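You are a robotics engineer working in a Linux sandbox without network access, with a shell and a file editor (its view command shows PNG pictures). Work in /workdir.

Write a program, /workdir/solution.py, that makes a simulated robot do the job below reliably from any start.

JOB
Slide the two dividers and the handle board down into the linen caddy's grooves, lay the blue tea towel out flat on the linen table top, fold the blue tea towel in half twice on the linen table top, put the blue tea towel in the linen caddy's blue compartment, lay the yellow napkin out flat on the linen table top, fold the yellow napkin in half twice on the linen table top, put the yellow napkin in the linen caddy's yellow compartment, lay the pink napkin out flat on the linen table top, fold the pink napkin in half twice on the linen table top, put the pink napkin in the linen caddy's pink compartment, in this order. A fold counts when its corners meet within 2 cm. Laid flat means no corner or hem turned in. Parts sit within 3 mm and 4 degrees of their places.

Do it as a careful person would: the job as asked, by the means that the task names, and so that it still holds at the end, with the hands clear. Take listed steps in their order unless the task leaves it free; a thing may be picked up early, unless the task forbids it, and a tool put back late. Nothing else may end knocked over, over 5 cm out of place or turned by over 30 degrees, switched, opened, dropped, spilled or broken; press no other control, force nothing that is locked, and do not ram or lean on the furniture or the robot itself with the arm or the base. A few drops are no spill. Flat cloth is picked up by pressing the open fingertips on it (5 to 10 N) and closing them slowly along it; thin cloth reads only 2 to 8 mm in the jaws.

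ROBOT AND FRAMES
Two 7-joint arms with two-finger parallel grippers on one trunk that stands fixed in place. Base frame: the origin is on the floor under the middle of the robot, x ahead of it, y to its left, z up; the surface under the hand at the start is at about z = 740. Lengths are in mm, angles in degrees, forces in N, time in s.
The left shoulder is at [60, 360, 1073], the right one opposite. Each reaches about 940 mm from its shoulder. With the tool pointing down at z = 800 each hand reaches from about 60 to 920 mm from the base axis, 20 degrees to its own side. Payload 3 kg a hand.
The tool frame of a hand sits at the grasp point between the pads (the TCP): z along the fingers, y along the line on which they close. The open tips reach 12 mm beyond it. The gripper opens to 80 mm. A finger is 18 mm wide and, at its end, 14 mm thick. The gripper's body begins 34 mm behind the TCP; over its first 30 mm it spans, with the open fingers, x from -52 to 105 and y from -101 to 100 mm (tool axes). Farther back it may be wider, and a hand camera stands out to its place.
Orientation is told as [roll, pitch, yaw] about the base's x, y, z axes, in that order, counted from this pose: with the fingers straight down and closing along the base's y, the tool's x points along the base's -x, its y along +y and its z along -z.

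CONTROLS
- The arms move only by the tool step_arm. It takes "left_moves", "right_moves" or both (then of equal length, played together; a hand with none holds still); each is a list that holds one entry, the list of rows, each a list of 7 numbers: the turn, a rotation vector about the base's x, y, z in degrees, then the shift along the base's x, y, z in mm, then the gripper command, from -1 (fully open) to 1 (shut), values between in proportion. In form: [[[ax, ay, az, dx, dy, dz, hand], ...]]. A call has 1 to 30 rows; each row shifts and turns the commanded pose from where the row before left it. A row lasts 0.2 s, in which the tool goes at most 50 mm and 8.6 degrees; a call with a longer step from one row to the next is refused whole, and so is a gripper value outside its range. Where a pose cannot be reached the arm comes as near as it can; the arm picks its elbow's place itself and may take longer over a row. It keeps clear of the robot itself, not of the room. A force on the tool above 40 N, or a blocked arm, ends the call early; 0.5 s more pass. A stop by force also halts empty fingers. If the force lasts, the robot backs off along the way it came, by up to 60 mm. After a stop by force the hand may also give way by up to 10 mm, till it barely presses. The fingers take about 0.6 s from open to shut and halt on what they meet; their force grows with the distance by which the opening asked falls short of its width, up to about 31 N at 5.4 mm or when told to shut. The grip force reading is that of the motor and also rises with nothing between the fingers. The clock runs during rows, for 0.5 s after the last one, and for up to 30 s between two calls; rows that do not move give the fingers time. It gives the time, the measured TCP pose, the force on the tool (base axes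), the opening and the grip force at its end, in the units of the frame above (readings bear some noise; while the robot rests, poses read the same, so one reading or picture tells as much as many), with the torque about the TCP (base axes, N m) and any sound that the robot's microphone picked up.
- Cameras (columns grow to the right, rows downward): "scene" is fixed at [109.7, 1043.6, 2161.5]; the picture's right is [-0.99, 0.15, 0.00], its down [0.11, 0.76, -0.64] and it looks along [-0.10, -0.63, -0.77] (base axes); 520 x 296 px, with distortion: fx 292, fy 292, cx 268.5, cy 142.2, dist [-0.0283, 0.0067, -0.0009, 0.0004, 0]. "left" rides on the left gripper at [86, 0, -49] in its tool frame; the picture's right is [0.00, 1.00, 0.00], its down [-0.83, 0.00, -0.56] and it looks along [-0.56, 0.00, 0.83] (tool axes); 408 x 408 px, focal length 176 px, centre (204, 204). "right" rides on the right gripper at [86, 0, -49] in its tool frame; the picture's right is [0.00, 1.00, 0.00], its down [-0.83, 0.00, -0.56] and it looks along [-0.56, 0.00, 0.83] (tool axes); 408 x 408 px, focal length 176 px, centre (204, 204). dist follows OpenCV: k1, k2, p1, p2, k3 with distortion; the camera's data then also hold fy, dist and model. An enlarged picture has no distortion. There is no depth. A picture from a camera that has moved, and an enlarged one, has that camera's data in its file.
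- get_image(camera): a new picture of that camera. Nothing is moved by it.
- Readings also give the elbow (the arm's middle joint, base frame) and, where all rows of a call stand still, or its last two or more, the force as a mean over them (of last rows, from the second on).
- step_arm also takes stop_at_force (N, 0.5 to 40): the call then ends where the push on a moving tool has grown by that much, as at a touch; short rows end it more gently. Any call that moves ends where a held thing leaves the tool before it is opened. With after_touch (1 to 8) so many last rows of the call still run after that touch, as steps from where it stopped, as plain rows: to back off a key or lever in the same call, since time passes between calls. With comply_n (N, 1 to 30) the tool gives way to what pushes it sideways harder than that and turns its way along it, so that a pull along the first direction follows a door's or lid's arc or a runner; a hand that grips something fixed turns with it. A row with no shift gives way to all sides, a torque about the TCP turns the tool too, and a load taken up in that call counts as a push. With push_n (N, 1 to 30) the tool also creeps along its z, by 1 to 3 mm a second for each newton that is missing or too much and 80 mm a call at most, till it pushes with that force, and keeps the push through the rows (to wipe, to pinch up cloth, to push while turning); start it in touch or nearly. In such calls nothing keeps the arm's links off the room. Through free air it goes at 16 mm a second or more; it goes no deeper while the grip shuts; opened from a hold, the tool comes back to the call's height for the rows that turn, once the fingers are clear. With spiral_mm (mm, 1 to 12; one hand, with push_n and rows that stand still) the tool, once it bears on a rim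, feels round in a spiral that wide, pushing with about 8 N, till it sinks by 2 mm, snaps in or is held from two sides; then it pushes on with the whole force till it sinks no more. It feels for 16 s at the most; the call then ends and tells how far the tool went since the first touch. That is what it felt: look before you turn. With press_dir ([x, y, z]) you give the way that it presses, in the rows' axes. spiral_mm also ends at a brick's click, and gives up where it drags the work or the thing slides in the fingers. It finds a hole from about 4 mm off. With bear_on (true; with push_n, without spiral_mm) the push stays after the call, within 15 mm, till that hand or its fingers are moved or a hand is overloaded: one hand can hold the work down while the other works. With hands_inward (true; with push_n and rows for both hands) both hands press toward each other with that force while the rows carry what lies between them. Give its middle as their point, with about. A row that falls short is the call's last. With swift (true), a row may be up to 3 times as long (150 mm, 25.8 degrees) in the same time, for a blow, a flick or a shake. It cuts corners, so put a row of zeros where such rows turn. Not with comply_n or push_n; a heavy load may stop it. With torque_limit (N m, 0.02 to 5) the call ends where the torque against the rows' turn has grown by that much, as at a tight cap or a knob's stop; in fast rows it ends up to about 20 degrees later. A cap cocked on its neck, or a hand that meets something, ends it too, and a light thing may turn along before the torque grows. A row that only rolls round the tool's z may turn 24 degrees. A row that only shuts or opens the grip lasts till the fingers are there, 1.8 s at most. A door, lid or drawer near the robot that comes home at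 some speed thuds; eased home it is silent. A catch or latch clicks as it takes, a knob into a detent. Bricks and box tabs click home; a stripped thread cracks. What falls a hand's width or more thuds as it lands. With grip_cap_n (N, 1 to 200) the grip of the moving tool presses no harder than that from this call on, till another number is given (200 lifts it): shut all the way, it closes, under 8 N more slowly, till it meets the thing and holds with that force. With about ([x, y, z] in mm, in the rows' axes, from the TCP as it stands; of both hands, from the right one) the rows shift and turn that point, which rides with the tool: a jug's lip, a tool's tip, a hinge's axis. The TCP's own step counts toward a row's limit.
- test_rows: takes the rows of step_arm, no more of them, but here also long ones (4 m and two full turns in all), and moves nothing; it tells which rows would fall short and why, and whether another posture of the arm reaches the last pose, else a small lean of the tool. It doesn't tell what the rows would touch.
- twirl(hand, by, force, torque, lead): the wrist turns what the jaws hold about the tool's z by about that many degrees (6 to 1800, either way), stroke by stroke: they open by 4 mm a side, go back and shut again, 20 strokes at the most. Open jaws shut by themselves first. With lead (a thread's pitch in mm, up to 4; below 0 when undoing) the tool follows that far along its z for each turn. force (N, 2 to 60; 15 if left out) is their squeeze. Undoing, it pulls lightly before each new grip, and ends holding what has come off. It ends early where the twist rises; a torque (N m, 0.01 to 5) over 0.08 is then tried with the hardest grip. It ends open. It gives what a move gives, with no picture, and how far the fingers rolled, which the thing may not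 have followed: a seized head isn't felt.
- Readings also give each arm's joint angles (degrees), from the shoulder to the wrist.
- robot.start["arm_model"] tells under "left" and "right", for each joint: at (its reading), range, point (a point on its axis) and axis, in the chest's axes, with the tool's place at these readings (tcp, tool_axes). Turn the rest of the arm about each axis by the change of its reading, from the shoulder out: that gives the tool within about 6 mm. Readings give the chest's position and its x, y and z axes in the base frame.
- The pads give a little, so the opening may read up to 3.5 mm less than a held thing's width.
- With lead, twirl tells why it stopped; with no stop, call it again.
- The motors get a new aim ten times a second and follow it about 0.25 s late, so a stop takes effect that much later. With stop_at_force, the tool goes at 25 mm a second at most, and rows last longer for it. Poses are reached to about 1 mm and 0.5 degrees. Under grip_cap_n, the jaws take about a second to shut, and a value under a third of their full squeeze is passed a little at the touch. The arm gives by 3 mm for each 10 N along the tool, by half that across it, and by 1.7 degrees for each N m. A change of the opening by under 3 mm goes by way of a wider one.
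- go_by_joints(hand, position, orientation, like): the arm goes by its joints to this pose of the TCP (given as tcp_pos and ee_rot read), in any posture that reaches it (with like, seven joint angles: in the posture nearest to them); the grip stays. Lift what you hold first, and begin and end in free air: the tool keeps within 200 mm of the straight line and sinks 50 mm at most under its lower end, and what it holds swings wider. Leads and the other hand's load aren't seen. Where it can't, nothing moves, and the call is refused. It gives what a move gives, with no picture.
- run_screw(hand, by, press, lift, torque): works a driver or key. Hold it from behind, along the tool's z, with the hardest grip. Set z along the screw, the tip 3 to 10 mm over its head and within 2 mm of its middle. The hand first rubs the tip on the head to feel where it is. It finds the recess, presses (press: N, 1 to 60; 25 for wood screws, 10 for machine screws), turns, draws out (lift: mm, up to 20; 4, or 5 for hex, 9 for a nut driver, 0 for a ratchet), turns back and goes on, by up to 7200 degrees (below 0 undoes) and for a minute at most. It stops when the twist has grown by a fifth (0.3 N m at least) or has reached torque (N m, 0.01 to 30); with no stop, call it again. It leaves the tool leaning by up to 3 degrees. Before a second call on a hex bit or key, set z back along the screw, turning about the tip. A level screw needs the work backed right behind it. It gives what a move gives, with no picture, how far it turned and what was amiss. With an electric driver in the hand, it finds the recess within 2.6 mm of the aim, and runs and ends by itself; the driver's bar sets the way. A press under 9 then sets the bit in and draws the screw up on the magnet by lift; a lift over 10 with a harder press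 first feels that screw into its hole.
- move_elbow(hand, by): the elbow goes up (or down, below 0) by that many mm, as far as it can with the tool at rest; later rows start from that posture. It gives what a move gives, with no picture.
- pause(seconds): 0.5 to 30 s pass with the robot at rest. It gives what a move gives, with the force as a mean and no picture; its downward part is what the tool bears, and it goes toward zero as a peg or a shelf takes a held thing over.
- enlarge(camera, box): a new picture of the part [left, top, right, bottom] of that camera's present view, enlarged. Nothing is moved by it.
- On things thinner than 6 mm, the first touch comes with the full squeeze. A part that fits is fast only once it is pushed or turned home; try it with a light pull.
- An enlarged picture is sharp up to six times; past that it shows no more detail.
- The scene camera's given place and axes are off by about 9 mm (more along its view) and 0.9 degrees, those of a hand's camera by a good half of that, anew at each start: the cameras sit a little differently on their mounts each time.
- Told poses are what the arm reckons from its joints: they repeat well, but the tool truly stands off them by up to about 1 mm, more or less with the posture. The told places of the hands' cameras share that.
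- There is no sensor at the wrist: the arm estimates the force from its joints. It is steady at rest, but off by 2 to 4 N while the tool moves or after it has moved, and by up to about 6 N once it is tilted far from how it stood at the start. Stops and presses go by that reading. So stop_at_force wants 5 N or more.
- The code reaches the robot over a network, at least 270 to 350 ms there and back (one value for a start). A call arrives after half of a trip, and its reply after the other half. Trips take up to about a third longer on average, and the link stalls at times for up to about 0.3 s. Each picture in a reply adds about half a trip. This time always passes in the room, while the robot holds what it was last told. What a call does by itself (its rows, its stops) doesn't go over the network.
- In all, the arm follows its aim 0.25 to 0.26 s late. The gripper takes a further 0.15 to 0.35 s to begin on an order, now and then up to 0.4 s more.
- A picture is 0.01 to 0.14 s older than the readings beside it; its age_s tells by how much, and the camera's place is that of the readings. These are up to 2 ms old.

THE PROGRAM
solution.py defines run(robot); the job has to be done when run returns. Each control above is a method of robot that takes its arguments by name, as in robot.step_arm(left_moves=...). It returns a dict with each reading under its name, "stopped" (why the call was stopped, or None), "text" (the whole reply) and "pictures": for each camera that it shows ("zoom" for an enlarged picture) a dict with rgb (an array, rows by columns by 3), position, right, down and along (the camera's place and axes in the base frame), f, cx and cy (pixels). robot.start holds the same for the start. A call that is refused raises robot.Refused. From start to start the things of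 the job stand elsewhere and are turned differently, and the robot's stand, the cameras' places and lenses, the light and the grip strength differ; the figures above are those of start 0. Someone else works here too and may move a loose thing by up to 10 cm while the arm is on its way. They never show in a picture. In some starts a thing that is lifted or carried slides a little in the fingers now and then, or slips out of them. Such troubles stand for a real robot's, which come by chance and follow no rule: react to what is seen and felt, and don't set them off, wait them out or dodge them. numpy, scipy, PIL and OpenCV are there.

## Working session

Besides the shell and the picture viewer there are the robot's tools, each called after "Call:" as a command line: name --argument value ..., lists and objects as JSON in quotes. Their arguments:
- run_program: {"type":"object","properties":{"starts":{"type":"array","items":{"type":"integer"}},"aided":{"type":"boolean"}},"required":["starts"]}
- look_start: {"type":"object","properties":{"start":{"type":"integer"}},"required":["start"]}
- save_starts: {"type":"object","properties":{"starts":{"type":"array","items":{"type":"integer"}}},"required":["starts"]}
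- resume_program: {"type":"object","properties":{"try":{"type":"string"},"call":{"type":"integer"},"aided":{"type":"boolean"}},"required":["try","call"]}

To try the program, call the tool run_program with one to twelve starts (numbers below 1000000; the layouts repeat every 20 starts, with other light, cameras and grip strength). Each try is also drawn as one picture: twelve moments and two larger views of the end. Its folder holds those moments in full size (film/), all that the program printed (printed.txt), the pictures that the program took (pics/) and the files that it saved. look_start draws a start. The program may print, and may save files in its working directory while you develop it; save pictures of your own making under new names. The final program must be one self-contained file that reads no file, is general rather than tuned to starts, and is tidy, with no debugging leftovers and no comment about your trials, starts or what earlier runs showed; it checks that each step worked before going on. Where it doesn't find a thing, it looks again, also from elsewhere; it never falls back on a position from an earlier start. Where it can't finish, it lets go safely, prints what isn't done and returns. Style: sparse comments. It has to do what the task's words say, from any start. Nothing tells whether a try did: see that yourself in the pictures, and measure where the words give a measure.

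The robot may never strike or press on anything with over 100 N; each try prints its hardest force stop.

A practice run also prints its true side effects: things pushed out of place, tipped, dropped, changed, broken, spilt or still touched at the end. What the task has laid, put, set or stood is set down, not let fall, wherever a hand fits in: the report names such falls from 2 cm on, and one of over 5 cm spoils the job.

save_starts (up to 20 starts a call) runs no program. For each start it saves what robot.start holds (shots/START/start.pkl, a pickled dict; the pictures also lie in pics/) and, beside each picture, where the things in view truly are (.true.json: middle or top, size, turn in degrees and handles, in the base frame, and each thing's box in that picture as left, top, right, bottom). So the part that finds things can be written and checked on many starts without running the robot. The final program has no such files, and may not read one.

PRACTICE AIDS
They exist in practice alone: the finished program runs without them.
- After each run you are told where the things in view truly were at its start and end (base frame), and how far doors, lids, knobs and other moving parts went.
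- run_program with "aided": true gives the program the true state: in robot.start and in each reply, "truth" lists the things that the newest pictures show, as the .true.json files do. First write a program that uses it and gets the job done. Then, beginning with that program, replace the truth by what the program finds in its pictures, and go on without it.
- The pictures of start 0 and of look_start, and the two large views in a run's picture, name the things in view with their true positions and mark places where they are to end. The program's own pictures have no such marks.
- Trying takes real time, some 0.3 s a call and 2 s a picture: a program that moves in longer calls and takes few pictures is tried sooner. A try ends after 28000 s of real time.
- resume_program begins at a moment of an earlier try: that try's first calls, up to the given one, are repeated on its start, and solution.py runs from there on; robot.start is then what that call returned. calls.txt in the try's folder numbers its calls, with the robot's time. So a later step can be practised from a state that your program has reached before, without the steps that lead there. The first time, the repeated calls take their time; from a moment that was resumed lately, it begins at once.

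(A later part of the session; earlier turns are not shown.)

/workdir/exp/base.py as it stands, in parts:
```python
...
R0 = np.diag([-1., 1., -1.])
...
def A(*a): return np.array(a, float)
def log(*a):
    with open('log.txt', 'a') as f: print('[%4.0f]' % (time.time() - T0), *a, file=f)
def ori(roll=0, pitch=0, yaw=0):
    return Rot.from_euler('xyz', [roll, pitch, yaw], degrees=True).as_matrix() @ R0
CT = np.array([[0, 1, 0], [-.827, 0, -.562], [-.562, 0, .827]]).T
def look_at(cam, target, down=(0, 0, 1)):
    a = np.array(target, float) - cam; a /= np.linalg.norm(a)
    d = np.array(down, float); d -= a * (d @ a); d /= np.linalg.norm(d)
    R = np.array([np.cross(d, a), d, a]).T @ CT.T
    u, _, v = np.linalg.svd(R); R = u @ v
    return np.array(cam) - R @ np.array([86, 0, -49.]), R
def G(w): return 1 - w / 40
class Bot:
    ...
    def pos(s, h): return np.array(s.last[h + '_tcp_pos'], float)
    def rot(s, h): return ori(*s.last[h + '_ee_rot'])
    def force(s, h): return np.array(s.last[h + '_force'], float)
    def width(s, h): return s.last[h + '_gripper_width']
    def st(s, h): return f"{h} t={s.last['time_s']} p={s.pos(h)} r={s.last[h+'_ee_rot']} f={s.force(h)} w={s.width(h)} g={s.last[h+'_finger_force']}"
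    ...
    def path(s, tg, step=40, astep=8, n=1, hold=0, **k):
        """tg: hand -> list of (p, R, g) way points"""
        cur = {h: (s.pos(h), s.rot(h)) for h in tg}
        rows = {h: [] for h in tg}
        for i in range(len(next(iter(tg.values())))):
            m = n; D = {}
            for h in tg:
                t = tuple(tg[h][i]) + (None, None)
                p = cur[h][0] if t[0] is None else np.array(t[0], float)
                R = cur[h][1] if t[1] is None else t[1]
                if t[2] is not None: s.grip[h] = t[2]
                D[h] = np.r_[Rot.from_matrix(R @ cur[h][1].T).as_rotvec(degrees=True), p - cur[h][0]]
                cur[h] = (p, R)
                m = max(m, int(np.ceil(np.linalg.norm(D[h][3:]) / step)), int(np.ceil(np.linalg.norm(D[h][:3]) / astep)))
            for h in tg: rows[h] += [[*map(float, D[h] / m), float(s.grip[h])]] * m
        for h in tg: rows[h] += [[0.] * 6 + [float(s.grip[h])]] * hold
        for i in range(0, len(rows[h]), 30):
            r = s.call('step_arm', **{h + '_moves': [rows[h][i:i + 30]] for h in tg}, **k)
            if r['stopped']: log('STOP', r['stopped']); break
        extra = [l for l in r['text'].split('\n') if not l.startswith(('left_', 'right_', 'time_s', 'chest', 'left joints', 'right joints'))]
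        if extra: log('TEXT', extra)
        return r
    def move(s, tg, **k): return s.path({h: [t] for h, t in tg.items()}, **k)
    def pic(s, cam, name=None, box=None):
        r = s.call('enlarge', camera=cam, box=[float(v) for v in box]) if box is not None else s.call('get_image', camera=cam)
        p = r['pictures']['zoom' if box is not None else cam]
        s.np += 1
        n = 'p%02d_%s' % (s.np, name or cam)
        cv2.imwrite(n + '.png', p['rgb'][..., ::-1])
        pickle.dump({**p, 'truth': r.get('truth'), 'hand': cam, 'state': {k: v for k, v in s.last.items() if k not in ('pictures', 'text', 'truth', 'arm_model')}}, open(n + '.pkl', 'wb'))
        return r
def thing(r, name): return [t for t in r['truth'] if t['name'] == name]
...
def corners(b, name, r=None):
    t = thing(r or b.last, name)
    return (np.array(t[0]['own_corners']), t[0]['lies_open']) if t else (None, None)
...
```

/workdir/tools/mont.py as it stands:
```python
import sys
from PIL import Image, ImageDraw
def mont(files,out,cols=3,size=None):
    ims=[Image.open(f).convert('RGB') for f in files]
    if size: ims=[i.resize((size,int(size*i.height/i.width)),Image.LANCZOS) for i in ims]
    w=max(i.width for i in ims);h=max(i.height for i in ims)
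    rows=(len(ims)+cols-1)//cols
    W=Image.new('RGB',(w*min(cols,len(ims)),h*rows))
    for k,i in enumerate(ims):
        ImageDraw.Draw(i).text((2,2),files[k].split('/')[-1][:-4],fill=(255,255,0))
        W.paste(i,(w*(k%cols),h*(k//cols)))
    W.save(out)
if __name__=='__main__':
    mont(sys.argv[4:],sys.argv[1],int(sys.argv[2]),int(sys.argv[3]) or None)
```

View /workdir/start0/pics/000_scene.png

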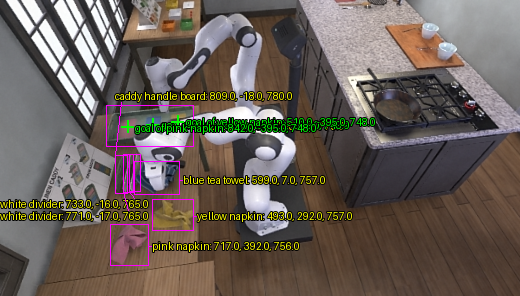

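```bash
cd /workdir && ls runs/007_start28 runs/007_start28/film && python3 -c "
import json
t=json.load(open('shots/0/pics/000_scene.true.json'))
print(json.dumps(t)[:4000])
"
```

```text
runs/007_start28:
calls.txt
film
film.png
log.txt
p01_pinched.pkl
p01_pinched.png
p02_hang.pkl
p02_hang.png
p03_kite.pkl
p03_kite.png
p04_pinched.pkl
p04_pinched.png
p05_taut.pkl
p05_taut.png
p06_flat.pkl
p06_flat.png
pics
printed.txt
solution.py

runs/007_start28/film:
00_0s.png
01_6s.png
02_13s.png
03_29s.png
04_36s.png
05_45s.png
06_54s.png
07_61s.png
08_67s.png
09_82s.png
10_90s.png
11_91s.png
{"time_s": 0.0, "things": [{"name": "caddy handle board", "centre": [809.0, -18.0, 780.0], "size": [239.0, 6.0, 70.0], "yaw": -91.0, "tilt": 0, "foot_top_z": [745.0, 815.0], "box": [115, 155, 127, 193]}, {"name": "white divider", "centre": [733.0, -16.0, 765.0], "size": [239.0, 6.0, 40.0], "yaw": -91.0, "tilt": 0, "foot_top_z": [745.0, 785.0], "box": [129, 154, 140, 191]}, {"name": "white divider", "centre": [771.0, -17.0, 765.0], "size": [239.0, 6.0, 40.0], "yaw": -91.0, "tilt": 0, "foot_top_z": [745.0, 785.0], "box": [123, 154, 133, 192]}, {"name": "blue tea towel", "centre": [599.0, 7.0, 757.0], "corners": [[482.0, -31.0, 741.0], [700.0, -99.0, 755.0], [720.0, 41.0, 766.0], [545.0, 99.0, 742.0]], "top_z": 803.0, "own_corners": [[565.0, 61.0, 741.0], [482.0, -31.0, 741.0], [678.0, -35.0, 741.0], [622.0, 133.0, 741.0]], "lies_open": 0.4, "box": [134, 161, 179, 194]}, {"name": "linen table top", "top": [724.0, -11.0, 740.0], "size": [1088.0, 690.0], "yaw": -90.0}, {"name": "linen caddy's blue compartment", "top": [676.0, -395.0, 748.0], "size": [228.0, 158.0], "yaw": -90.0}, {"name": "yellow napkin", "centre": [493.0, 292.0, 757.0], "corners": [[403.0, 261.0, 741.0], [547.0, 192.0, 764.0], [608.0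, 329.0, 744.0], [410.0, 374.0, 744.0]], "top_z": 798.0, "own_corners": [[410.0, 374.0, 744.0], [403.0, 261.0, 741.0], [506.0, 206.0, 741.0], [608.0, 329.0, 744.0]], "lies_open": 0.34, "box": [152, 199, 193, 230]}, {"name": "linen caddy's yellow compartment", "top": [510.0, -395.0, 748.0], "size": [228.0, 158.0], "yaw": -90.0}, {"name": "pink napkin", "centre": [717.0, 392.0, 756.0], "corners": [[620.0, 375.0, 757.0], [745.0, 301.0, 754.0], [789.0, 464.0, 741.0], [726.0, 502.0, 741.0]], "top_z": 790.0, "own_corners": [[726.0, 502.0, 741.0], [744.0, 440.0, 741.0], [769.0, 370.0, 751.0], [646.0, 418.0, 741.0]], "lies_open": 0.29, "box": [110, 224, 148, 265]}, {"name": "linen caddy's pink compartment", "top": [842.0, -395.0, 748.0], "size": [228.0, 158.0], "yaw": -90.0}, {"name": "linen caddy", "centre": [676.0, -395.0, 779.0], "size": [250.0, 524.0, 78.0], "yaw": -90.0, "tilt": 0, "foot_top_z": [740.0, 818.0], "box": [106, 105, 193, 146]}]}
```

```bash
cd /workdir && cat runs/007_start28/log.txt | cut -c1-260 | tail -30; python3 tools/mont.py view/a.png 3 408 runs/007_start28/p01_pinched.png runs/007_start28/p02_hang.png runs/007_start28/p03_kite.png runs/007_start28/p04_pinched.png runs/007_start28/p05_taut.png runs/007_start28/p06_flat.png
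```

```text
[   0] layout 8 pink napkin var 2 mode 1
[  41] pressed left t=23.4 p=[739.8 481.8 754.1] r=[0.4, 0.1, -103.8] f=[ 1.1 -1.6  7. ] w=30.1 g=0.0
[  54] closed 1 left t=29.3 p=[739.9 481.7 754.4] r=[0.1, 0.0, -103.8] f=[ 1.1 -0.5  5.4] w=2.6 g=5.0
[  71] up left t=36.3 p=[ 493.1 -190.6 1146.1] r=[-0.3, 0.1, -90.2] f=[ 0.  -1.   1.3] w=2.6 g=4.7
[  82] dist [  0.  117.7 273.3 185.1] [ 0.1 21.8 -5.2]
[ 104] kite [[494.0, 221.0, 815.0], [501.0, 87.0, 746.0], [550.0, -70.0, 742.0], [415.0, 31.0, 745.0]] 0.4 dist [  0.  150.9 305.2 217.3]
[ 121] pressed right t=55.4 p=[434.6  36.3 754.1] r=[0.0, 0.1, 105.4] f=[-0.1 -0.7  7.5] w=30.1 g=0.1
[ 133] closed 1 right t=61.3 p=[434.6  36.4 754.1] r=[0.0, 0.0, 105.4] f=[0.5 0.7 5.6] w=2.6 g=2.9
[ 150] gap 200 [ 2.6 -2.1  0.8] [ 1.1  1.5 -0.1] 2.6 2.4 (array([-0.1, 21.1, -4.6]), array([ -5.8,   2.1, -19.7]))
[ 153] gap 210 [ 2.7 -1.4 -0.1] [ 0.5  1.9 -1.3] 2.6 2.4 (array([ 0.2, 20. , -0.6]), array([ -5.8,   2.7, -19.7]))
[ 155] gap 219 [ 2.3 -2.1  0.4] [ 0.8  2.9 -0.9] 2.2 2.6 (array([-0.1, 17.3,  2.4]), array([ -5.4,   2.6, -19.7]))
[ 159] gap 230 [ 2.1 -2.3  0.6] [ 1.5  4.3 -0.7] 2.2 1.9 (array([-0.4, 13.4,  3.7]), array([ -7.8,   8.9, -23.9]))
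[ 162] gap 238 [ 1.8 -5.7  0.6] [2.1 6.  1.1] 2.2 1.9 (array([0.6, 6. , 6.6]), array([ -7.5,   9. , -23.9]))
[ 164] (array([[ 494.,   94., 1127.],
       [ 515.,   74.,  914.],
       [ 509., -154.,  897.],
       [ 488., -141., 1096.]]), 0.09)
[ 190] flat [[646.0, 90.0, 741.0], [425.0, 90.0, 741.0], [415.0, -161.0, 743.0], [646.0, -137.0, 763.0]] 0.91 sides [228.1 221.  251.2 233.1]
```

View /workdir/view/a.png

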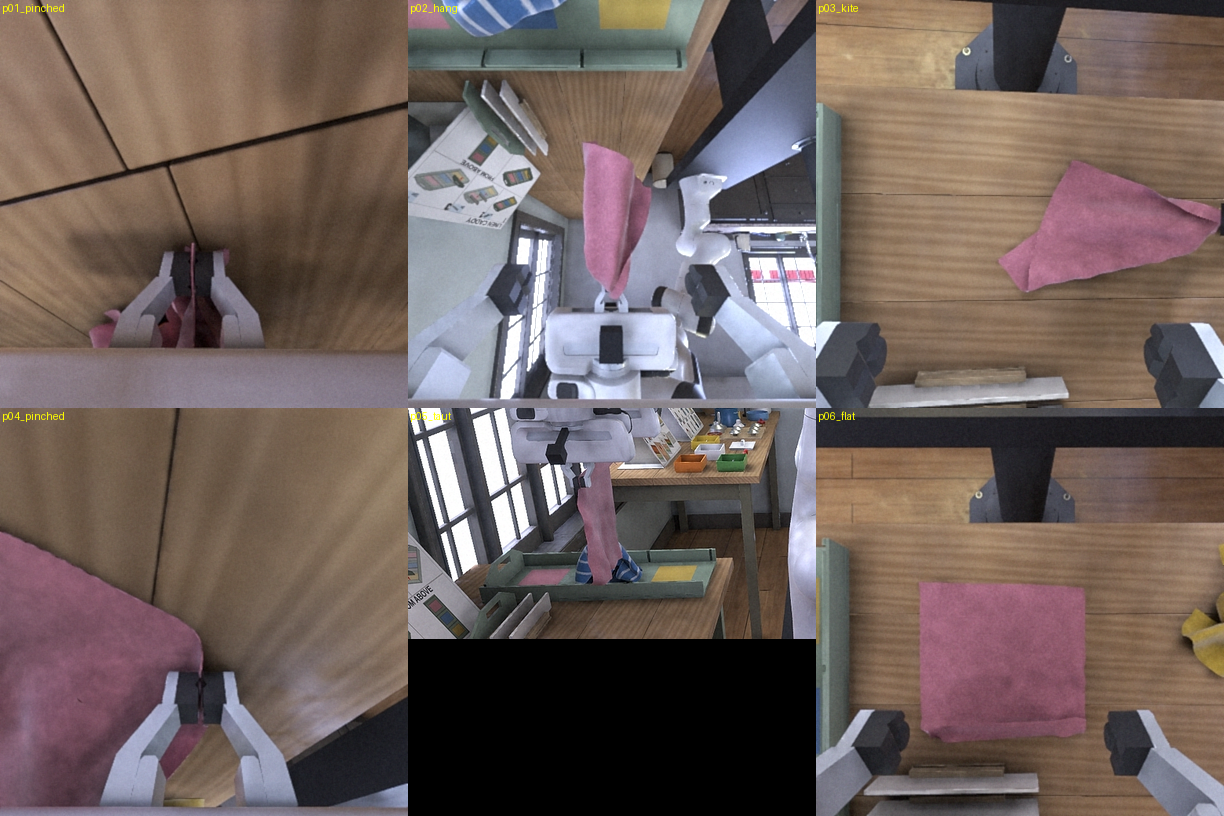

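```bash
cd /workdir && python3 - <<'E'
import re
s=open('exp/base.py').read()
s=s.replace("""        extra = [l for l in r['text'].split('\\n') if not l.startswith(('left_', 'right_', 'time_s', 'chest', 'left joints', 'right joints'))]
        if extra: log('TEXT', extra)""","""        extra = [l[:200] for l in r['text'].split('\\n') if 'out of reach' in l]
        if extra: log('TEXT', extra)""")
s+='''
def proj(p, X):
    q = np.array(X, float) - p['position']
    return A(p['cx'] + p['f'] * (q @ p['right']) / (q @ p['along']), p['cy'] + p['f'] * (q @ p['down']) / (q @ p['along']))
def cam_of(b, h):
    R = b.rot(h); M = R @ CT
    return dict(position=b.pos(h) + R @ A(86, 0, -49), right=M[:, 0], down=M[:, 1], along=M[:, 2], f=176, cx=204, cy=204)
def zoom(b, h, X, size, name):
    c = cam_of(b, h); u, v = proj(c, X); r = min(200, max(34, 176 * size / 2 / np.linalg.norm(np.array(X) - c['position'])))
    u, v = np.clip([u, v], r, 408 - r)
    return b.pic(h, name, [u - r, v - r, u + r, v + r])
def cs(b, name, r=None):
    t = thing(r or b.last, name)
    return f"{np.array(t[0]['own_corners']).astype(int).tolist()} o={t[0]['lies_open']} top={t[0]['top_z']}" if t else None
'''
open('exp/base.py','w').write(s)
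E
cat > exp/e6.py <<'E'
def run(robot):
    b = Bot(robot); N = 'pink napkin'
    log(b.st('left'), b.st('right'))
    b.move({'left': look_at(A(650, 200, 900), A(650, 0, 745), (0, 0, 1))})
    log(b.st('left'))
    r = zoom(b, 'left', (650, 60, 745), 110, 'flapL'); log(cs(b, N, r))
    zoom(b, 'left', (650, -130, 745), 130, 'flapR')
    for y in (-130, -35, 60):
        b.path({'right': [([610, y, 830], ori(0, 0, 0), G(30)), ([610, y, 757],)]}, step=35)
        b.move({'right': ([700, y, 757],)}, step=10); log(b.st('right'))
        b.move({'right': ([700, y - 30, 860],)})
        r = zoom(b, 'left', (650, y, 745), 200, 'swept'); log(cs(b, N, r))
    b.move({'right': ([450, -420, 1000], None, -1)})
    b.move({'left': look_at(A(530, -30, 1100), A(530, -30, 740), (1, 0, 0))})
    r = zoom(b, 'left', (530, -30, 745), 420, 'top'); log(cs(b, N, r))
E
cat exp/base.py exp/e6.py > solution.py
```

```text
(no output)
```

Call:
resume_program --try "007_start28" --call 33 --aided true

```text
start 28: the program ran to its end; ended at 126 s after 18 calls; force stops 2, the hardest at 58 N; side effects: none; picture: runs/008_start28/film.png
truly, at the start (base frame, mm): caddy handle board middle [787.0, -100.0, 780.0], turned -89.0 degrees; white divider middle [711.0, -101.0, 765.0], turned -89.0 degrees; white divider middle [749.0, -100.0, 765.0], turned -89.0 degrees; blue tea towel middle [550.0, 7.0, 756.0], its own corners [[515.0, 61.0, 741.0], [432.0, -31.0, 741.0], [628.0, -35.0, 741.0], [572.0, 133.0, 741.0]], 41% lying open; linen table top top [674.0, -11.0, 740.0], turned -90.0 degrees; linen caddy's blue compartment top [626.0, -395.0, 748.0], turned -90.0 degrees; yellow napkin middle [453.0, 332.0, 758.0], its own corners [[382.0, 415.0, 743.0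], [359.0, 297.0, 741.0], [455.0, 259.0, 744.0], [570.0, 369.0, 745.0]], 34% lying open; linen caddy's yellow compartment top [460.0, -395.0, 748.0], turned -90.0 degrees; pink napkin middle [717.0, 392.0, 757.0], its own corners [[744.0, 501.0, 749.0], [724.0, 430.0, 741.0], [716.0, 244.0, 741.0], [649.0, 431.0, 741.0]], 36% lying open; linen caddy's pink compartment top [792.0, -395.0, 748.0], turned -90.0 degrees
truly, at the end (base frame, mm): caddy handle board middle [807.0, -100.0, 780.0], turned -89.0 degrees; white divider middle [726.0, -101.0, 765.0], turned -89.0 degrees; white divider middle [764.0, -100.0, 765.0], turned -89.0 degrees; blue tea towel middle [621.0, -403.0, 783.0], its own corners [[569.0, -427.0, 751.0], [556.0, -412.0, 749.0], [598.0, -419.0, 749.0], [670.0, -391.0, 749.0]], 15% lying open; linen table top top [674.0, -11.0, 740.0], turned -90.0 degrees; linen caddy's blue compartment top [626.0, -395.0, 748.0], turned -90.0 degrees; yellow napkin middle [453.0, 332.0, 758.0], its own corners [[382.0, 415.0, 743.0], [359.0, 297.0, 741.0], [455.0, 259.0, 744.0], [570.0, 369.0, 745.0]], 34% lying open; linen caddy's yellow compartment top [460.0, -395.0, 748.0], turned -90.0 degrees; pink napkin middle [545.0, -34.0, 742.0], its own corners [[656.0, 92.0, 741.0], [425.0, 90.0, 741.0], [417.0, -163.0, 744.0], [670.0, -152.0, 754.0]], 95% lying open; linen caddy's pink compartment top [792.0, -395.0, 748.0], turned -90.0 degrees; linen caddy middle [626.0, -395.0, 779.0], turned -90.0 degrees; slotted holder middle [764.0, -100.0, 748.0], turned -89.0 degrees; caddy leaflet middle [923.0, 51.0, 873.0], turned -90.0 degrees
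```

```bash
cd /workdir && cut -c1-230 runs/008_start28/log.txt; python3 tools/mont.py view/a.png 3 408 runs/008_start28/p0*.png
```

```text
[ 220] left t=90.3 p=[ 543.3  -12.6 1041.5] r=[0.2, 34.4, 0.1] f=[ 0.9 -0.3 -1.4] w=79.7 g=0.0 right t=90.3 p=[ 400.7 -430.6 1049.4] r=[0.3, 0.0, 0.1] f=[ 1.4  0.8 -0.1] w=79.8 g=0.0
[ 224] left t=94.7 p=[649.4 102.4 880.6] r=[0.0, -18.1, -90.2] f=[ 1.  -1.9  1.6] w=79.7 g=0.2
[ 225] [[646, 90, 741], [425, 90, 741], [415, -161, 743], [646, -137, 763]] o=0.91 top=763.0
[ 238] right t=102.7 p=[ 699.8 -130.1  756.5] r=[0.0, -0.1, -0.1] f=[-2.2  1.2 -2.6] w=30.6 g=0.1
[ 242] [[648, 92, 741], [425, 90, 741], [417, -163, 744], [670, -152, 754]] o=0.94 top=755.0
[ 249] right t=109.9 p=[699.8 -34.8 756.7] r=[0.1, 0.3, -0.2] f=[-0.9  0.9  0.9] w=30.6 g=0.1
[ 253] [[656, 92, 741], [425, 90, 741], [417, -163, 744], [670, -152, 754]] o=0.95 top=755.0
[ 255] STOP stopped in row 5 (left hand): the force on the tool passed its limit at 58 N (the readings are from after the stop) (hand on the other arm); the commanded pose is now the measured one
[ 255] TEXT ['right hand out of reach, approached as far as the arm can: row 5 (row 5: the arm would meet the other arm; short by 4.0 mm and 0.0 degrees)']
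[ 257] STOP stopped in row 10 (right hand): the force on the tool passed its limit at 40 N (the readings are from after the stop) (hand on the other arm); the commanded pose is now the measured one
[ 257] right t=116.5 p=[689.6  27.8 793.4] r=[7.3, 1.6, -3.2] f=[ 0.6  1.  -0.8] w=30.6 g=0.0
[ 260] [[656, 92, 741], [425, 90, 741], [417, -163, 744], [670, -152, 754]] o=0.95 top=755.0
[ 268] [[656, 92, 741], [425, 90, 741], [417, -163, 744], [670, -152, 754]] o=0.95 top=755.0
```

View /workdir/view/a.png

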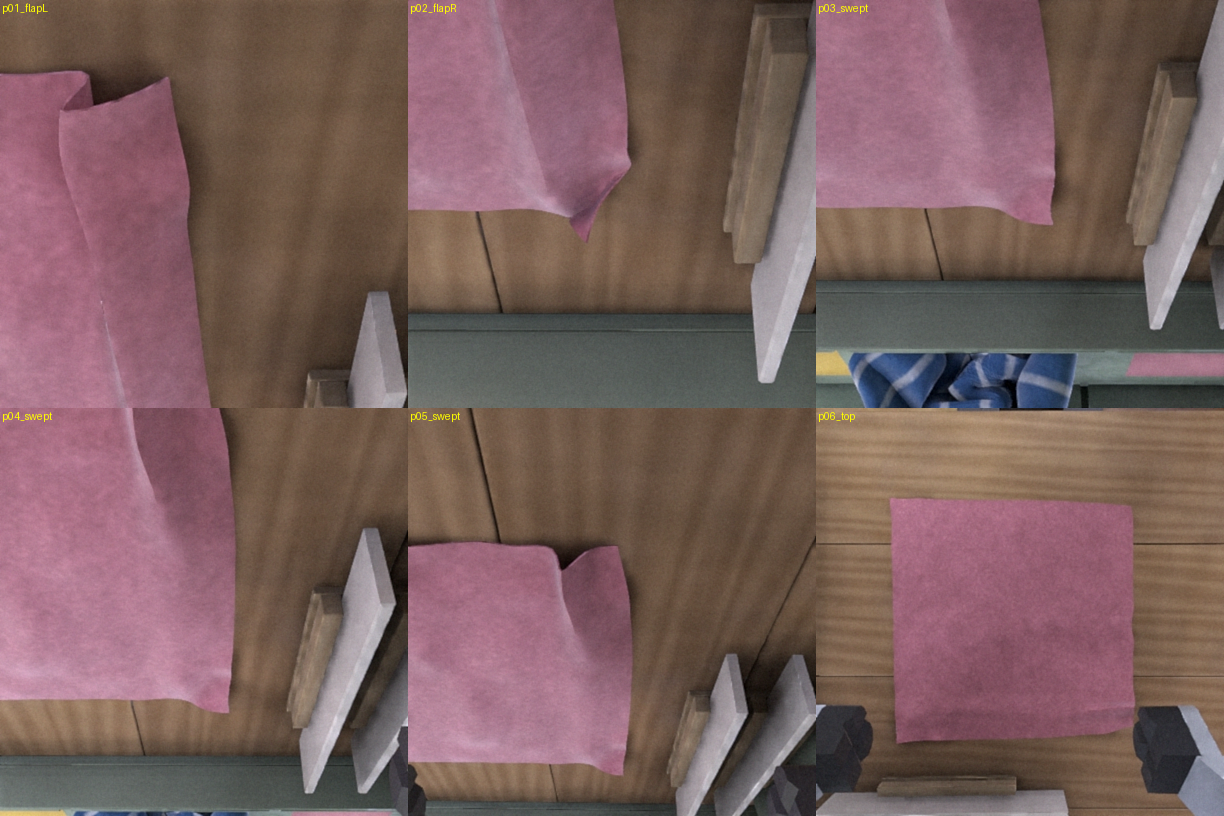

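```bash
cd /workdir && tail -2 runs/008_start28/calls.txt
cat > exp/e7.py <<'E'
def side(b, N, X, name):
    b.move({'right': ([450, -420, 1000], ori(0, 0, 45), -1)})
    b.move({'left': look_at(A(X[0], X[1] + 290, 900), A(*X), (0, 0, 1))})
    r = zoom(b, 'left', X, 300, name); log(name, cs(b, N, r))
def run(robot):
    b = Bot(robot); N = 'pink napkin'
    C, o = corners(b, N, robot.start); W = 36; S = 5 + W / 2
    P = {'left': C[1], 'right': C[2]}; Q = {'left': C[0] * [0, 1, 1] + [677, 0, 0], 'right': C[3]}; sg = {'left': 1, 'right': -1}
    H = ('left', 'right')
    xy = {h: P[h][:2] + [S, -sg[h] * 14] for h in H}
    b.path({h: [([*xy[h], 900], ori(0, 0, -90 * sg[h]), G(W)), ([*xy[h], 758],)] for h in H}, step=35)
    b.move({h: (None,) for h in H}, n=4, push_n=7)
    b.move({h: (None, None, 1) for h in H}, push_n=7, grip_cap_n=25)
    for h in H: log(b.st(h))
    r = b.pic('left', 'pinched'); log(cs(b, N, r)); C, o = corners(b, N, r)
    L = 254; s = 5 + W
    a = {h: b.pos(h) for h in H}; rad = (L - 2 * s) / 2
    b.path({h: [([a[h][0] + rad * (1 - np.cos(t)), a[h][1], 758 + .8 * rad * np.sin(t) + 4 * t / np.pi],) for t in np.linspace(0, np.pi, 13)[1:]] for h in H}, step=15, hold=1)
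    for h in H: log(b.st(h))
    r = b.pic('left', 'over'); log(cs(b, N, r))
    b.move({h: (None, None, G(30)) for h in H}); log('open', cs(b, N))
    for i in range(3):
        b.move({h: (b.pos(h) * [1, 1, 0] + [20, 0, 760],) for h in H}, step=7); log('sweep', cs(b, N))
    b.move({h: (b.pos(h) + [0, 0, 120],) for h in H})
    side(b, N, (600, -30, 745), 'side')
    b.move({'left': look_at(A(560, -30, 1050), A(560, -30, 740), (1, 0, 0))})
    r = zoom(b, 'left', (560, -30, 745), 340, 'top')
E
cat exp/base.py exp/e7.py > solution.py
```

```text
50 125.5 s step_arm
51 125.9 s enlarge
```

Call:
resume_program --try "008_start28" --call 51 --aided true

```text
start 28: the program ran to its end; ended at 159 s after 16 calls; force stops 2, the hardest at 58 N; side effects: none; picture: runs/009_start28/film.png
truly, at the start (base frame, mm): caddy handle board middle [787.0, -100.0, 780.0], turned -89.0 degrees; white divider middle [711.0, -101.0, 765.0], turned -89.0 degrees; white divider middle [749.0, -100.0, 765.0], turned -89.0 degrees; blue tea towel middle [550.0, 7.0, 756.0], its own corners [[515.0, 61.0, 741.0], [432.0, -31.0, 741.0], [628.0, -35.0, 741.0], [572.0, 133.0, 741.0]], 41% lying open; linen table top top [674.0, -11.0, 740.0], turned -90.0 degrees; linen caddy's blue compartment top [626.0, -395.0, 748.0], turned -90.0 degrees; yellow napkin middle [453.0, 332.0, 758.0], its own corners [[382.0, 415.0, 743.0], [359.0, 297.0, 741.0], [455.0, 259.0, 744.0], [570.0, 369.0, 745.0]], 34% lying open; linen caddy's yellow compartment top [460.0, -395.0, 748.0], turned -90.0 degrees; pink napkin middle [717.0, 392.0, 757.0], its own corners [[744.0, 501.0, 749.0], [724.0, 430.0, 741.0], [716.0, 244.0, 741.0], [649.0, 431.0, 741.0]], 36% lying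 open; linen caddy's pink compartment top [792.0, -395.0, 748.0], turned -90.0 degrees
truly, at the end (base frame, mm): caddy handle board middle [807.0, -100.0, 780.0], turned -89.0 degrees; white divider middle [726.0, -101.0, 765.0], turned -89.0 degrees; white divider middle [764.0, -100.0, 765.0], turned -89.0 degrees; blue tea towel middle [621.0, -403.0, 783.0], its own corners [[569.0, -427.0, 751.0], [556.0, -412.0, 749.0], [598.0, -419.0, 749.0], [670.0, -391.0, 749.0]], 15% lying open; linen table top top [674.0, -11.0, 740.0], turned -90.0 degrees; linen caddy's blue compartment top [626.0, -395.0, 748.0], turned -90.0 degrees; yellow napkin middle [453.0, 332.0, 758.0], its own corners [[382.0, 415.0, 743.0], [359.0, 297.0, 741.0], [455.0, 259.0, 744.0], [570.0, 369.0, 745.0]], 34% lying open; linen caddy's yellow compartment top [460.0, -395.0, 748.0], turned -90.0 degrees; pink napkin middle [623.0, -27.0, 745.0], its own corners [[695.0, 91.0, 741.0], [653.0, 74.0, 745.0], [639.0, -161.0, 761.0], [657.0, -148.0, 745.0]], 43% lying open; linen caddy's pink compartment top [792.0, -395.0, 748.0], turned -90.0 degrees; slotted holder middle [764.0, -100.0, 748.0], turned -89.0 degrees; linen caddy middle [626.0, -395.0, 779.0], turned -90.0 degrees; caddy leaflet middle [923.0, 51.0, 873.0], turned -90.0 degrees
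```

```bash
cd /workdir && cut -c1-200 runs/009_start28/log.txt; python3 tools/mont.py view/a.png 4 306 runs/009_start28/p0*.png
```

```text
[  58] left t=135.3 p=[449.3  75.8 753.5] r=[0.1, -0.2, -90.3] f=[ 0.5 -1.6  6.5] w=1.8 g=15.6
[  58] right t=135.3 p=[ 439.8 -148.7  754.2] r=[-0.1, -0.4, 89.7] f=[0.6 3.9 4.4] w=1.9 g=17.9
[  60] [[648, 97, 741], [436, 89, 740], [439, -161, 740], [654, -151, 753]] o=0.89 top=753.0
[  77] left t=141.8 p=[620.8  76.7 760.2] r=[0.0, -0.2, -90.2] f=[ 1.1 -3.7  2.1] w=1.8 g=15.7
[  77] right t=141.8 p=[ 611.6 -148.8  760.1] r=[0.0, -0.3, 89.7] f=[ 0.9  2.7 -0.5] w=1.9 g=18.2
[  80] [[649, 102, 741], [605, 88, 743], [611, -161, 746], [651, -139, 757]] o=0.4 top=763.0
[  84] open [[646, 103, 743], [599, 76, 743], [597, -161, 746], [657, -142, 747]] o=0.43 top=761.0
[  88] sweep [[659, 97, 741], [621, 77, 744], [618, -161, 746], [657, -142, 741]] o=0.42 top=764.0
[  92] sweep [[681, 93, 742], [643, 78, 743], [640, -161, 749], [659, -146, 741]] o=0.43 top=764.0
[  96] sweep [[698, 88, 741], [658, 76, 744], [656, -161, 746], [660, -147, 740]] o=0.42 top=765.0
[ 107] side [[695, 91, 741], [653, 74, 745], [639, -161, 761], [657, -148, 745]] o=0.43 top=763.0
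```

View /workdir/view/a.png

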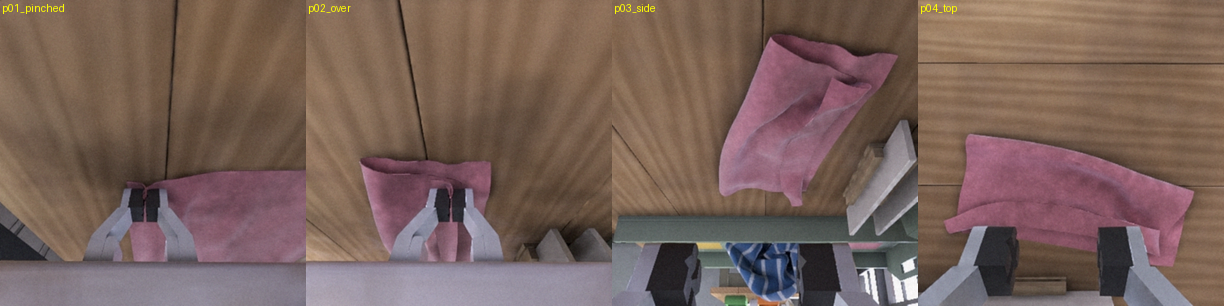

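```bash
cd /workdir
cat > exp/e8.py <<'E'
def side(b, N, X, name):
    b.move({'right': ([450, -420, 1000], ori(0, 0, 45), -1)})
    b.move({'left': look_at(A(X[0], X[1] + 290, 900), A(*X), (0, 0, 1))[:2] + (-1,)})
    r = zoom(b, 'left', X, 260, name); log(name, cs(b, N, r))
    return r
def run(robot):
    b = Bot(robot); N = 'pink napkin'
    C, o = corners(b, N, robot.start); W = 40; L = 254
    P = {'left': C[1], 'right': C[2]}; sg = {'left': 1, 'right': -1}
    H = ('left', 'right')
    xy = {h: P[h][:2] + [L / 2, -sg[h] * 35] for h in H}
    b.path({h: [([*xy[h], 900], ori(0, 0, -90 * sg[h]), G(W)), ([*xy[h], 758],)] for h in H}, step=35)
    b.move({h: (None,) for h in H}, n=4, push_n=7)
    b.move({h: (None, None, 1) for h in H}, push_n=7, grip_cap_n=25)
    for h in H: log(b.st(h))
    r = b.pic('left', 'pinched'); log(cs(b, N, r))
    a = {h: b.pos(h) for h in H}; x = (a['left'][0] + a['right'][0]) / 2
    b.path({h: [([x, a[h][1], 760 + L / 2 + 10],), ([x - 80, a[h][1], 760 + L / 2 + 10],)] for h in H}, step=20, hold=2); log('up', cs(b, N))
    x -= 80; D = L / 2
    way = [(15, D - 18, 0), (D * .6, D * .5, 15), (D * .95, 22, 30), (D + 15, 14, 35)]
    b.path({h: [([x + dx, a[h][1], 752 + dz], ori(0, pt, 0) @ R0.T @ ori(0, 0, -90 * sg[h]) if 0 else ori(0, 0, -90 * sg[h])) for dx, dz, pt in way] for h in H}, step=15, hold=1)
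    log('down', cs(b, N))
    r = b.pic('left', 'down')
    b.move({h: (None, None, G(40)) for h in H}); log('open', cs(b, N))
    b.move({h: (b.pos(h) + [0, 0, 120],) for h in H})
    r = side(b, N, (x + 80, 0, 745), 'side')
    C, o = corners(b, N, r); c = C.mean(0); t = thing(r, N)[0]
    m = A(t['centre'][0], c[1])
    b.path({'left': [([*m, 900], ori(), G(W)), ([*m, 764],)]}, step=35)
    b.move({'left': (None,)}, n=6, push_n=7)
    b.move({'left': (None, None, 1)}, push_n=7, grip_cap_n=25); log(b.st('left'))
    b.path({'left': [([*m, 770 + D],), ([m[0], m[1] - 60, 770 + D],)]}, step=20, hold=2); log('up', cs(b, N))
    b.move({'right': look_at(A(m[0] - 130, m[1] - 330, 900), A(m[0], m[1] - 60, 830), (0, 0, 1))})
    r = zoom(b, 'right', (m[0], m[1] - 60, 830), 260, 'hang2'); log(cs(b, N, r))
    b.path({'left': [([m[0], m[1] - 60 + dx, 754 + dz],) for dx, dz, pt in way]}, step=15, hold=1); log('down', cs(b, N))
    r = zoom(b, 'right', (m[0], m[1] + 20, 750), 240, 'down2')
    b.move({'left': (None, None, G(40))}); b.move({'left': (b.pos('left') + [0, 0, 120],)})
    r = zoom(b, 'right', (m[0], m[1] + 20, 750), 240, 'open2'); log(cs(b, N, r))
E
cat exp/base.py exp/e8.py > solution.py
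```

```text
(no output)
```

Call:
resume_program --try "008_start28" --call 51 --aided true

```text
start 28: the program ran to its end; ended at 179 s after 23 calls; force stops 0; side effects: none; picture: runs/010_start28/film.png
truly, at the start (base frame, mm): caddy handle board middle [787.0, -100.0, 780.0], turned -89.0 degrees; white divider middle [711.0, -101.0, 765.0], turned -89.0 degrees; white divider middle [749.0, -100.0, 765.0], turned -89.0 degrees; blue tea towel middle [550.0, 7.0, 756.0], its own corners [[515.0, 61.0, 741.0], [432.0, -31.0, 741.0], [628.0, -35.0, 741.0], [572.0, 133.0, 741.0]], 41% lying open; linen table top top [674.0, -11.0, 740.0], turned -90.0 degrees; linen caddy's blue compartment top [626.0, -395.0, 748.0], turned -90.0 degrees; yellow napkin middle [453.0, 332.0, 758.0], its own corners [[382.0, 415.0, 743.0], [359.0, 297.0, 741.0], [455.0, 259.0, 744.0], [570.0, 369.0, 745.0]], 34% lying open; linen caddy's yellow compartment top [460.0, -395.0, 748.0], turned -90.0 degrees; pink napkin middle [717.0, 392.0, 757.0], its own corners [[744.0, 501.0, 749.0], [724.0, 430.0, 741.0], [716.0, 244.0, 741.0], [649.0, 431.0, 741.0]], 36% lying open; linen caddy's pink compartment top [792.0, -395.0, 748.0], turned -90.0 degrees
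truly, at the end (base frame, mm): caddy handle board middle [807.0, -100.0, 780.0], turned -89.0 degrees; white divider middle [726.0, -101.0, 765.0], turned -89.0 degrees; white divider middle [764.0, -100.0, 765.0], turned -89.0 degrees; blue tea towel middle [621.0, -403.0, 783.0], its own corners [[569.0, -427.0, 751.0], [556.0, -412.0, 749.0], [598.0, -419.0, 749.0], [670.0, -391.0, 749.0]], 15% lying open; linen table top top [674.0, -11.0, 740.0], turned -90.0 degrees; linen caddy's blue compartment top [626.0, -395.0, 748.0], turned -90.0 degrees; yellow napkin middle [453.0, 332.0, 758.0], its own corners [[382.0, 415.0, 743.0], [359.0, 297.0, 741.0], [455.0, 259.0, 744.0], [570.0, 369.0, 745.0]], 34% lying open; linen caddy's yellow compartment top [460.0, -395.0, 748.0], turned -90.0 degrees; pink napkin middle [567.0, -30.0, 743.0], its own corners [[541.0, 106.0, 741.0], [503.0, 90.0, 741.0], [499.0, -163.0, 741.0], [539.0, -119.0, 741.0]], 51% lying open; linen caddy middle [626.0, -395.0, 779.0], turned -90.0 degrees; slotted holder middle [764.0, -100.0, 748.0], turned -89.0 degrees; caddy leaflet middle [923.0, 51.0, 873.0], turned -90.0 degrees
```

```bash
cd /workdir && cut -c1-200 runs/010_start28/log.txt; python3 tools/mont.py view/a.png 3 340 runs/010_start28/p0*.png
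```

```text
[  21] left t=138.7 p=[552.8  55.4 753.6] r=[-0.2, -0.1, -90.2] f=[-0.3 -1.3  6.5] w=2.4 g=3.7
[  21] right t=138.7 p=[ 544.5 -127.   754.2] r=[0.1, 0.1, 89.8] f=[0.9 0.8 7. ] w=2.2 g=6.8
[  23] [[631, 100, 741], [444, 89, 741], [437, -163, 744], [652, -150, 754]] o=0.81 top=759.0
[  32] up [[483, 102, 799], [470, 82, 778], [469, -160, 767], [484, -147, 771]] o=0.13 top=897.0
[  47] down [[541, 106, 741], [503, 90, 741], [499, -163, 741], [539, -119, 741]] o=0.47 top=769.0
[  52] open [[541, 106, 741], [503, 90, 741], [499, -163, 741], [539, -119, 741]] o=0.51 top=757.0
[  59] side [[541, 106, 741], [503, 90, 741], [499, -163, 741], [539, -119, 741]] o=0.51 top=757.0
[  71] left t=164.7 p=[567.1 -21.6 755.4] r=[-0.2, 0.0, 0.0] f=[ 0.4 -1.4  2.1] w=0.0 g=17.0
[  75] up [[541, 106, 741], [503, 90, 741], [499, -163, 741], [539, -119, 741]] o=0.51 top=757.0
[  79] [[541, 106, 741], [503, 90, 741], [499, -163, 741], [539, -119, 741]] o=0.51 top=757.0
[  82] down [[541, 106, 741], [503, 90, 741], [499, -163, 741], [539, -119, 741]] o=0.51 top=757.0
[  86] [[541, 106, 741], [503, 90, 741], [499, -163, 741], [539, -119, 741]] o=0.51 top=757.0
```

View /workdir/view/a.png

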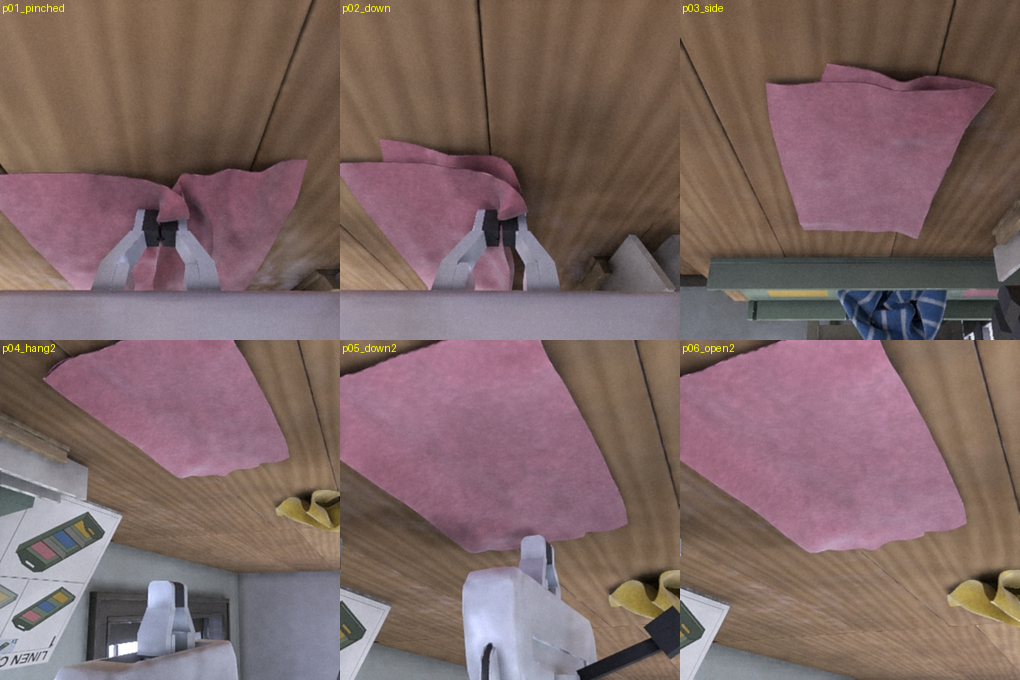

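```bash
cd /workdir && grep -n "" runs/010_start28/calls.txt | sed -n '60,66p' | cut -d: -f2; cat >> exp/base.py <<'E'
def pinch3(b, tg, W=40, press=7, z=759, rows=1, **k):
    b.path({h: [([*xy[:2], 850], R, G(W)), ([*xy[:2], z], R)] for h, (xy, R) in tg.items()}, step=35)
    for i in range(3):
        b.move({h: (None,) for h in tg}, n=6, push_n=press)
        if all(b.force(h)[2] > press - 2 for h in tg): break
    z0 = {h: (b.pos(h)[2], b.force(h)[2]) for h in tg}; t = b.last['time_s']
    b.path({h: [(None, None, G(W * (1 - (i + 1) / rows))) for i in range(rows)] for h in tg}, push_n=press, **k)
    for h in tg: log(f'pinch W={W} p={press} i={i} {z0[h][0]:.1f}/{z0[h][1]:.1f} -> {b.pos(h)[2]:.1f}/{b.force(h)[2]:.1f} w={b.width(h)} g={b.last[h+"_finger_force"]} dt={b.last["time_s"]-t:.1f}')
E
cat > exp/e9.py <<'E'
def run(robot):
    b = Bot(robot); N = 'pink napkin'
    m = A(585, -30); D = 127
    b.move({'right': look_at(A(m[0] - 200, m[1] - 300, 900), A(m[0], m[1], 790), (0, 0, 1))})
    pinch3(b, {'left': (m, ori())}, W=50, press=8, z=760, grip_cap_n=25)
    r = zoom(b, 'right', (*m, 760), 300, 'pinch'); log(cs(b, N, r))
    b.move({'left': ([*m, 820],)}, step=15); r = zoom(b, 'right', (*m, 780), 300, 'half'); log(cs(b, N, r))
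    b.move({'left': ([*m, 900],)}, step=15, hold=2); r = zoom(b, 'right', (*m, 820), 300, 'up'); log(cs(b, N, r), b.width('left'))
    way = [(15, D - 18), (D * .6, D * .5), (D * .95, 22), (D + 15, 14)]
    b.path({'left': [([m[0], m[1] + dx, 754 + dz],) for dx, dz in way]}, step=15, hold=1); log('down', cs(b, N))
    b.move({'left': (None, None, G(40))}); b.move({'left': (b.pos('left') + [0, 0, 120],)})
    r = zoom(b, 'right', (m[0], m[1] + 70, 750), 260, 'open2'); log(cs(b, N, r))
E
cat exp/base.py exp/e9.py > solution.py
```

```text
60 151.8 s step_arm
61 154.6 s step_arm
62 156.5 s step_arm
63 156.9 s enlarge
64 161.2 s step_arm
65 163.2 s step_arm
66 164.7 s step_arm
```

Call:
resume_program --try "010_start28" --call 63 --aided true

```text
start 28: the program ran to its end; ended at 185 s after 13 calls; force stops 0; side effects: none; picture: runs/011_start28/film.png
truly, at the start (base frame, mm): caddy handle board middle [787.0, -100.0, 780.0], turned -89.0 degrees; white divider middle [711.0, -101.0, 765.0], turned -89.0 degrees; white divider middle [749.0, -100.0, 765.0], turned -89.0 degrees; blue tea towel middle [550.0, 7.0, 756.0], its own corners [[515.0, 61.0, 741.0], [432.0, -31.0, 741.0], [628.0, -35.0, 741.0], [572.0, 133.0, 741.0]], 41% lying open; linen table top top [674.0, -11.0, 740.0], turned -90.0 degrees; linen caddy's blue compartment top [626.0, -395.0, 748.0], turned -90.0 degrees; yellow napkin middle [453.0, 332.0, 758.0], its own corners [[382.0, 415.0, 743.0], [359.0, 297.0, 741.0], [455.0, 259.0, 744.0], [570.0, 369.0, 745.0]], 34% lying open; linen caddy's yellow compartment top [460.0, -395.0, 748.0], turned -90.0 degrees; pink napkin middle [717.0, 392.0, 757.0], its own corners [[744.0, 501.0, 749.0], [724.0,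 430.0, 741.0], [716.0, 244.0, 741.0], [649.0, 431.0, 741.0]], 36% lying open; linen caddy's pink compartment top [792.0, -395.0, 748.0], turned -90.0 degrees
truly, at the end (base frame, mm): caddy handle board middle [807.0, -100.0, 780.0], turned -89.0 degrees; white divider middle [726.0, -101.0, 765.0], turned -89.0 degrees; white divider middle [764.0, -100.0, 765.0], turned -89.0 degrees; blue tea towel middle [621.0, -403.0, 783.0], its own corners [[569.0, -427.0, 751.0], [556.0, -412.0, 749.0], [598.0, -419.0, 749.0], [670.0, -391.0, 749.0]], 15% lying open; linen table top top [674.0, -11.0, 740.0], turned -90.0 degrees; linen caddy's blue compartment top [626.0, -395.0, 748.0], turned -90.0 degrees; yellow napkin middle [453.0, 332.0, 758.0], its own corners [[382.0, 415.0, 743.0], [359.0, 297.0, 741.0], [455.0, 259.0, 744.0], [570.0, 369.0, 745.0]], 34% lying open; linen caddy's yellow compartment top [460.0, -395.0, 748.0], turned -90.0 degrees; pink napkin middle [583.0, 49.0, 751.0], its own corners [[594.0, 11.0, 741.0], [516.0, 12.0, 742.0], [500.0, -2.0, 741.0], [609.0, -4.0, 741.0]], 31% lying open; linen caddy middle [626.0, -395.0, 779.0], turned -90.0 degrees; slotted holder middle [764.0, -100.0, 748.0], turned -89.0 degrees; caddy leaflet middle [923.0, 51.0, 873.0], turned -90.0 degrees
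```

```bash
cd /workdir && cut -c1-200 runs/011_start28/log.txt; python3 tools/mont.py view/a.png 4 306 runs/011_start28/p0*.png
```

```text
[  91] pinch W=50 p=8 i=0 754.0/7.4 -> 753.8/8.2 w=4.2 g=3.3 dt=5.9
[  93] [[543, 100, 741], [508, 75, 741], [508, -150, 741], [542, -113, 741]] o=0.46 top=759.0
[ 103] [[551, 96, 741], [509, 54, 741], [508, -123, 741], [547, -103, 741]] o=0.39 top=819.0
[ 110] [[596, 9, 741], [521, -31, 769], [516, -44, 763], [611, -17, 741]] o=0.13 top=902.0 1.9
[ 123] down [[594, 11, 741], [516, 13, 742], [500, -2, 741], [609, -3, 741]] o=0.3 top=793.0
[ 130] [[594, 11, 741], [516, 12, 742], [500, -2, 741], [609, -4, 741]] o=0.31 top=792.0
```

View /workdir/view/a.png

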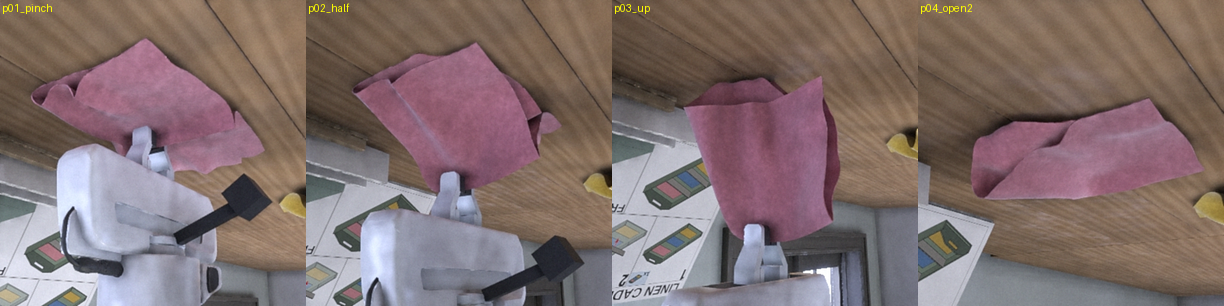

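```bash
cd /workdir
cat > exp/e10.py <<'E'
def run(robot):
    b = Bot(robot); N = 'pink napkin'; h = 'left'
    b.move({'right': look_at(A(400, -330, 900), A(585, -30, 790), (0, 0, -1))})
    zoom(b, 'right', (585, -30, 760), 300, 'a')
    wg = lambda: f'w={b.width(h)} g={b.last[h+"_finger_force"]}'
    for W, press, rows, k in ((80, 8, 1, dict(grip_cap_n=200)), (80, 5, 1, {}), (70, 12, 1, {}), (70, 8, 12, {})):
        m = A(590, -25)
        log(cs(b, N))
        pinch3(b, {h: (m, ori())}, W=W, press=press, z=760, rows=rows, **k); log(cs(b, N))
        b.move({h: (None, None, 1)}); s = 'again ' + wg()
        b.move({h: (None, None, 1)}, grip_cap_n=60); s += ' cap60 ' + wg()
        b.move({h: ([*m, 770],)}, step=8, grip_cap_n=200); s += ' z770 ' + wg()
        b.move({h: ([*m, 815],)}, step=10); s += ' z815 ' + wg()
        log(s, cs(b, N))
        zoom(b, 'right', (*m, 780), 220, 'lift')
        b.move({h: ([*m, 757],)}, step=15); b.move({h: (None,)}, n=5, push_n=6)
        b.move({h: (None, None, -1)}, push_n=6); b.move({h: ([*m, 800],)})
    log(cs(b, N))
E
cat exp/base.py exp/e10.py > solution.py
```

```text
(no output)
```

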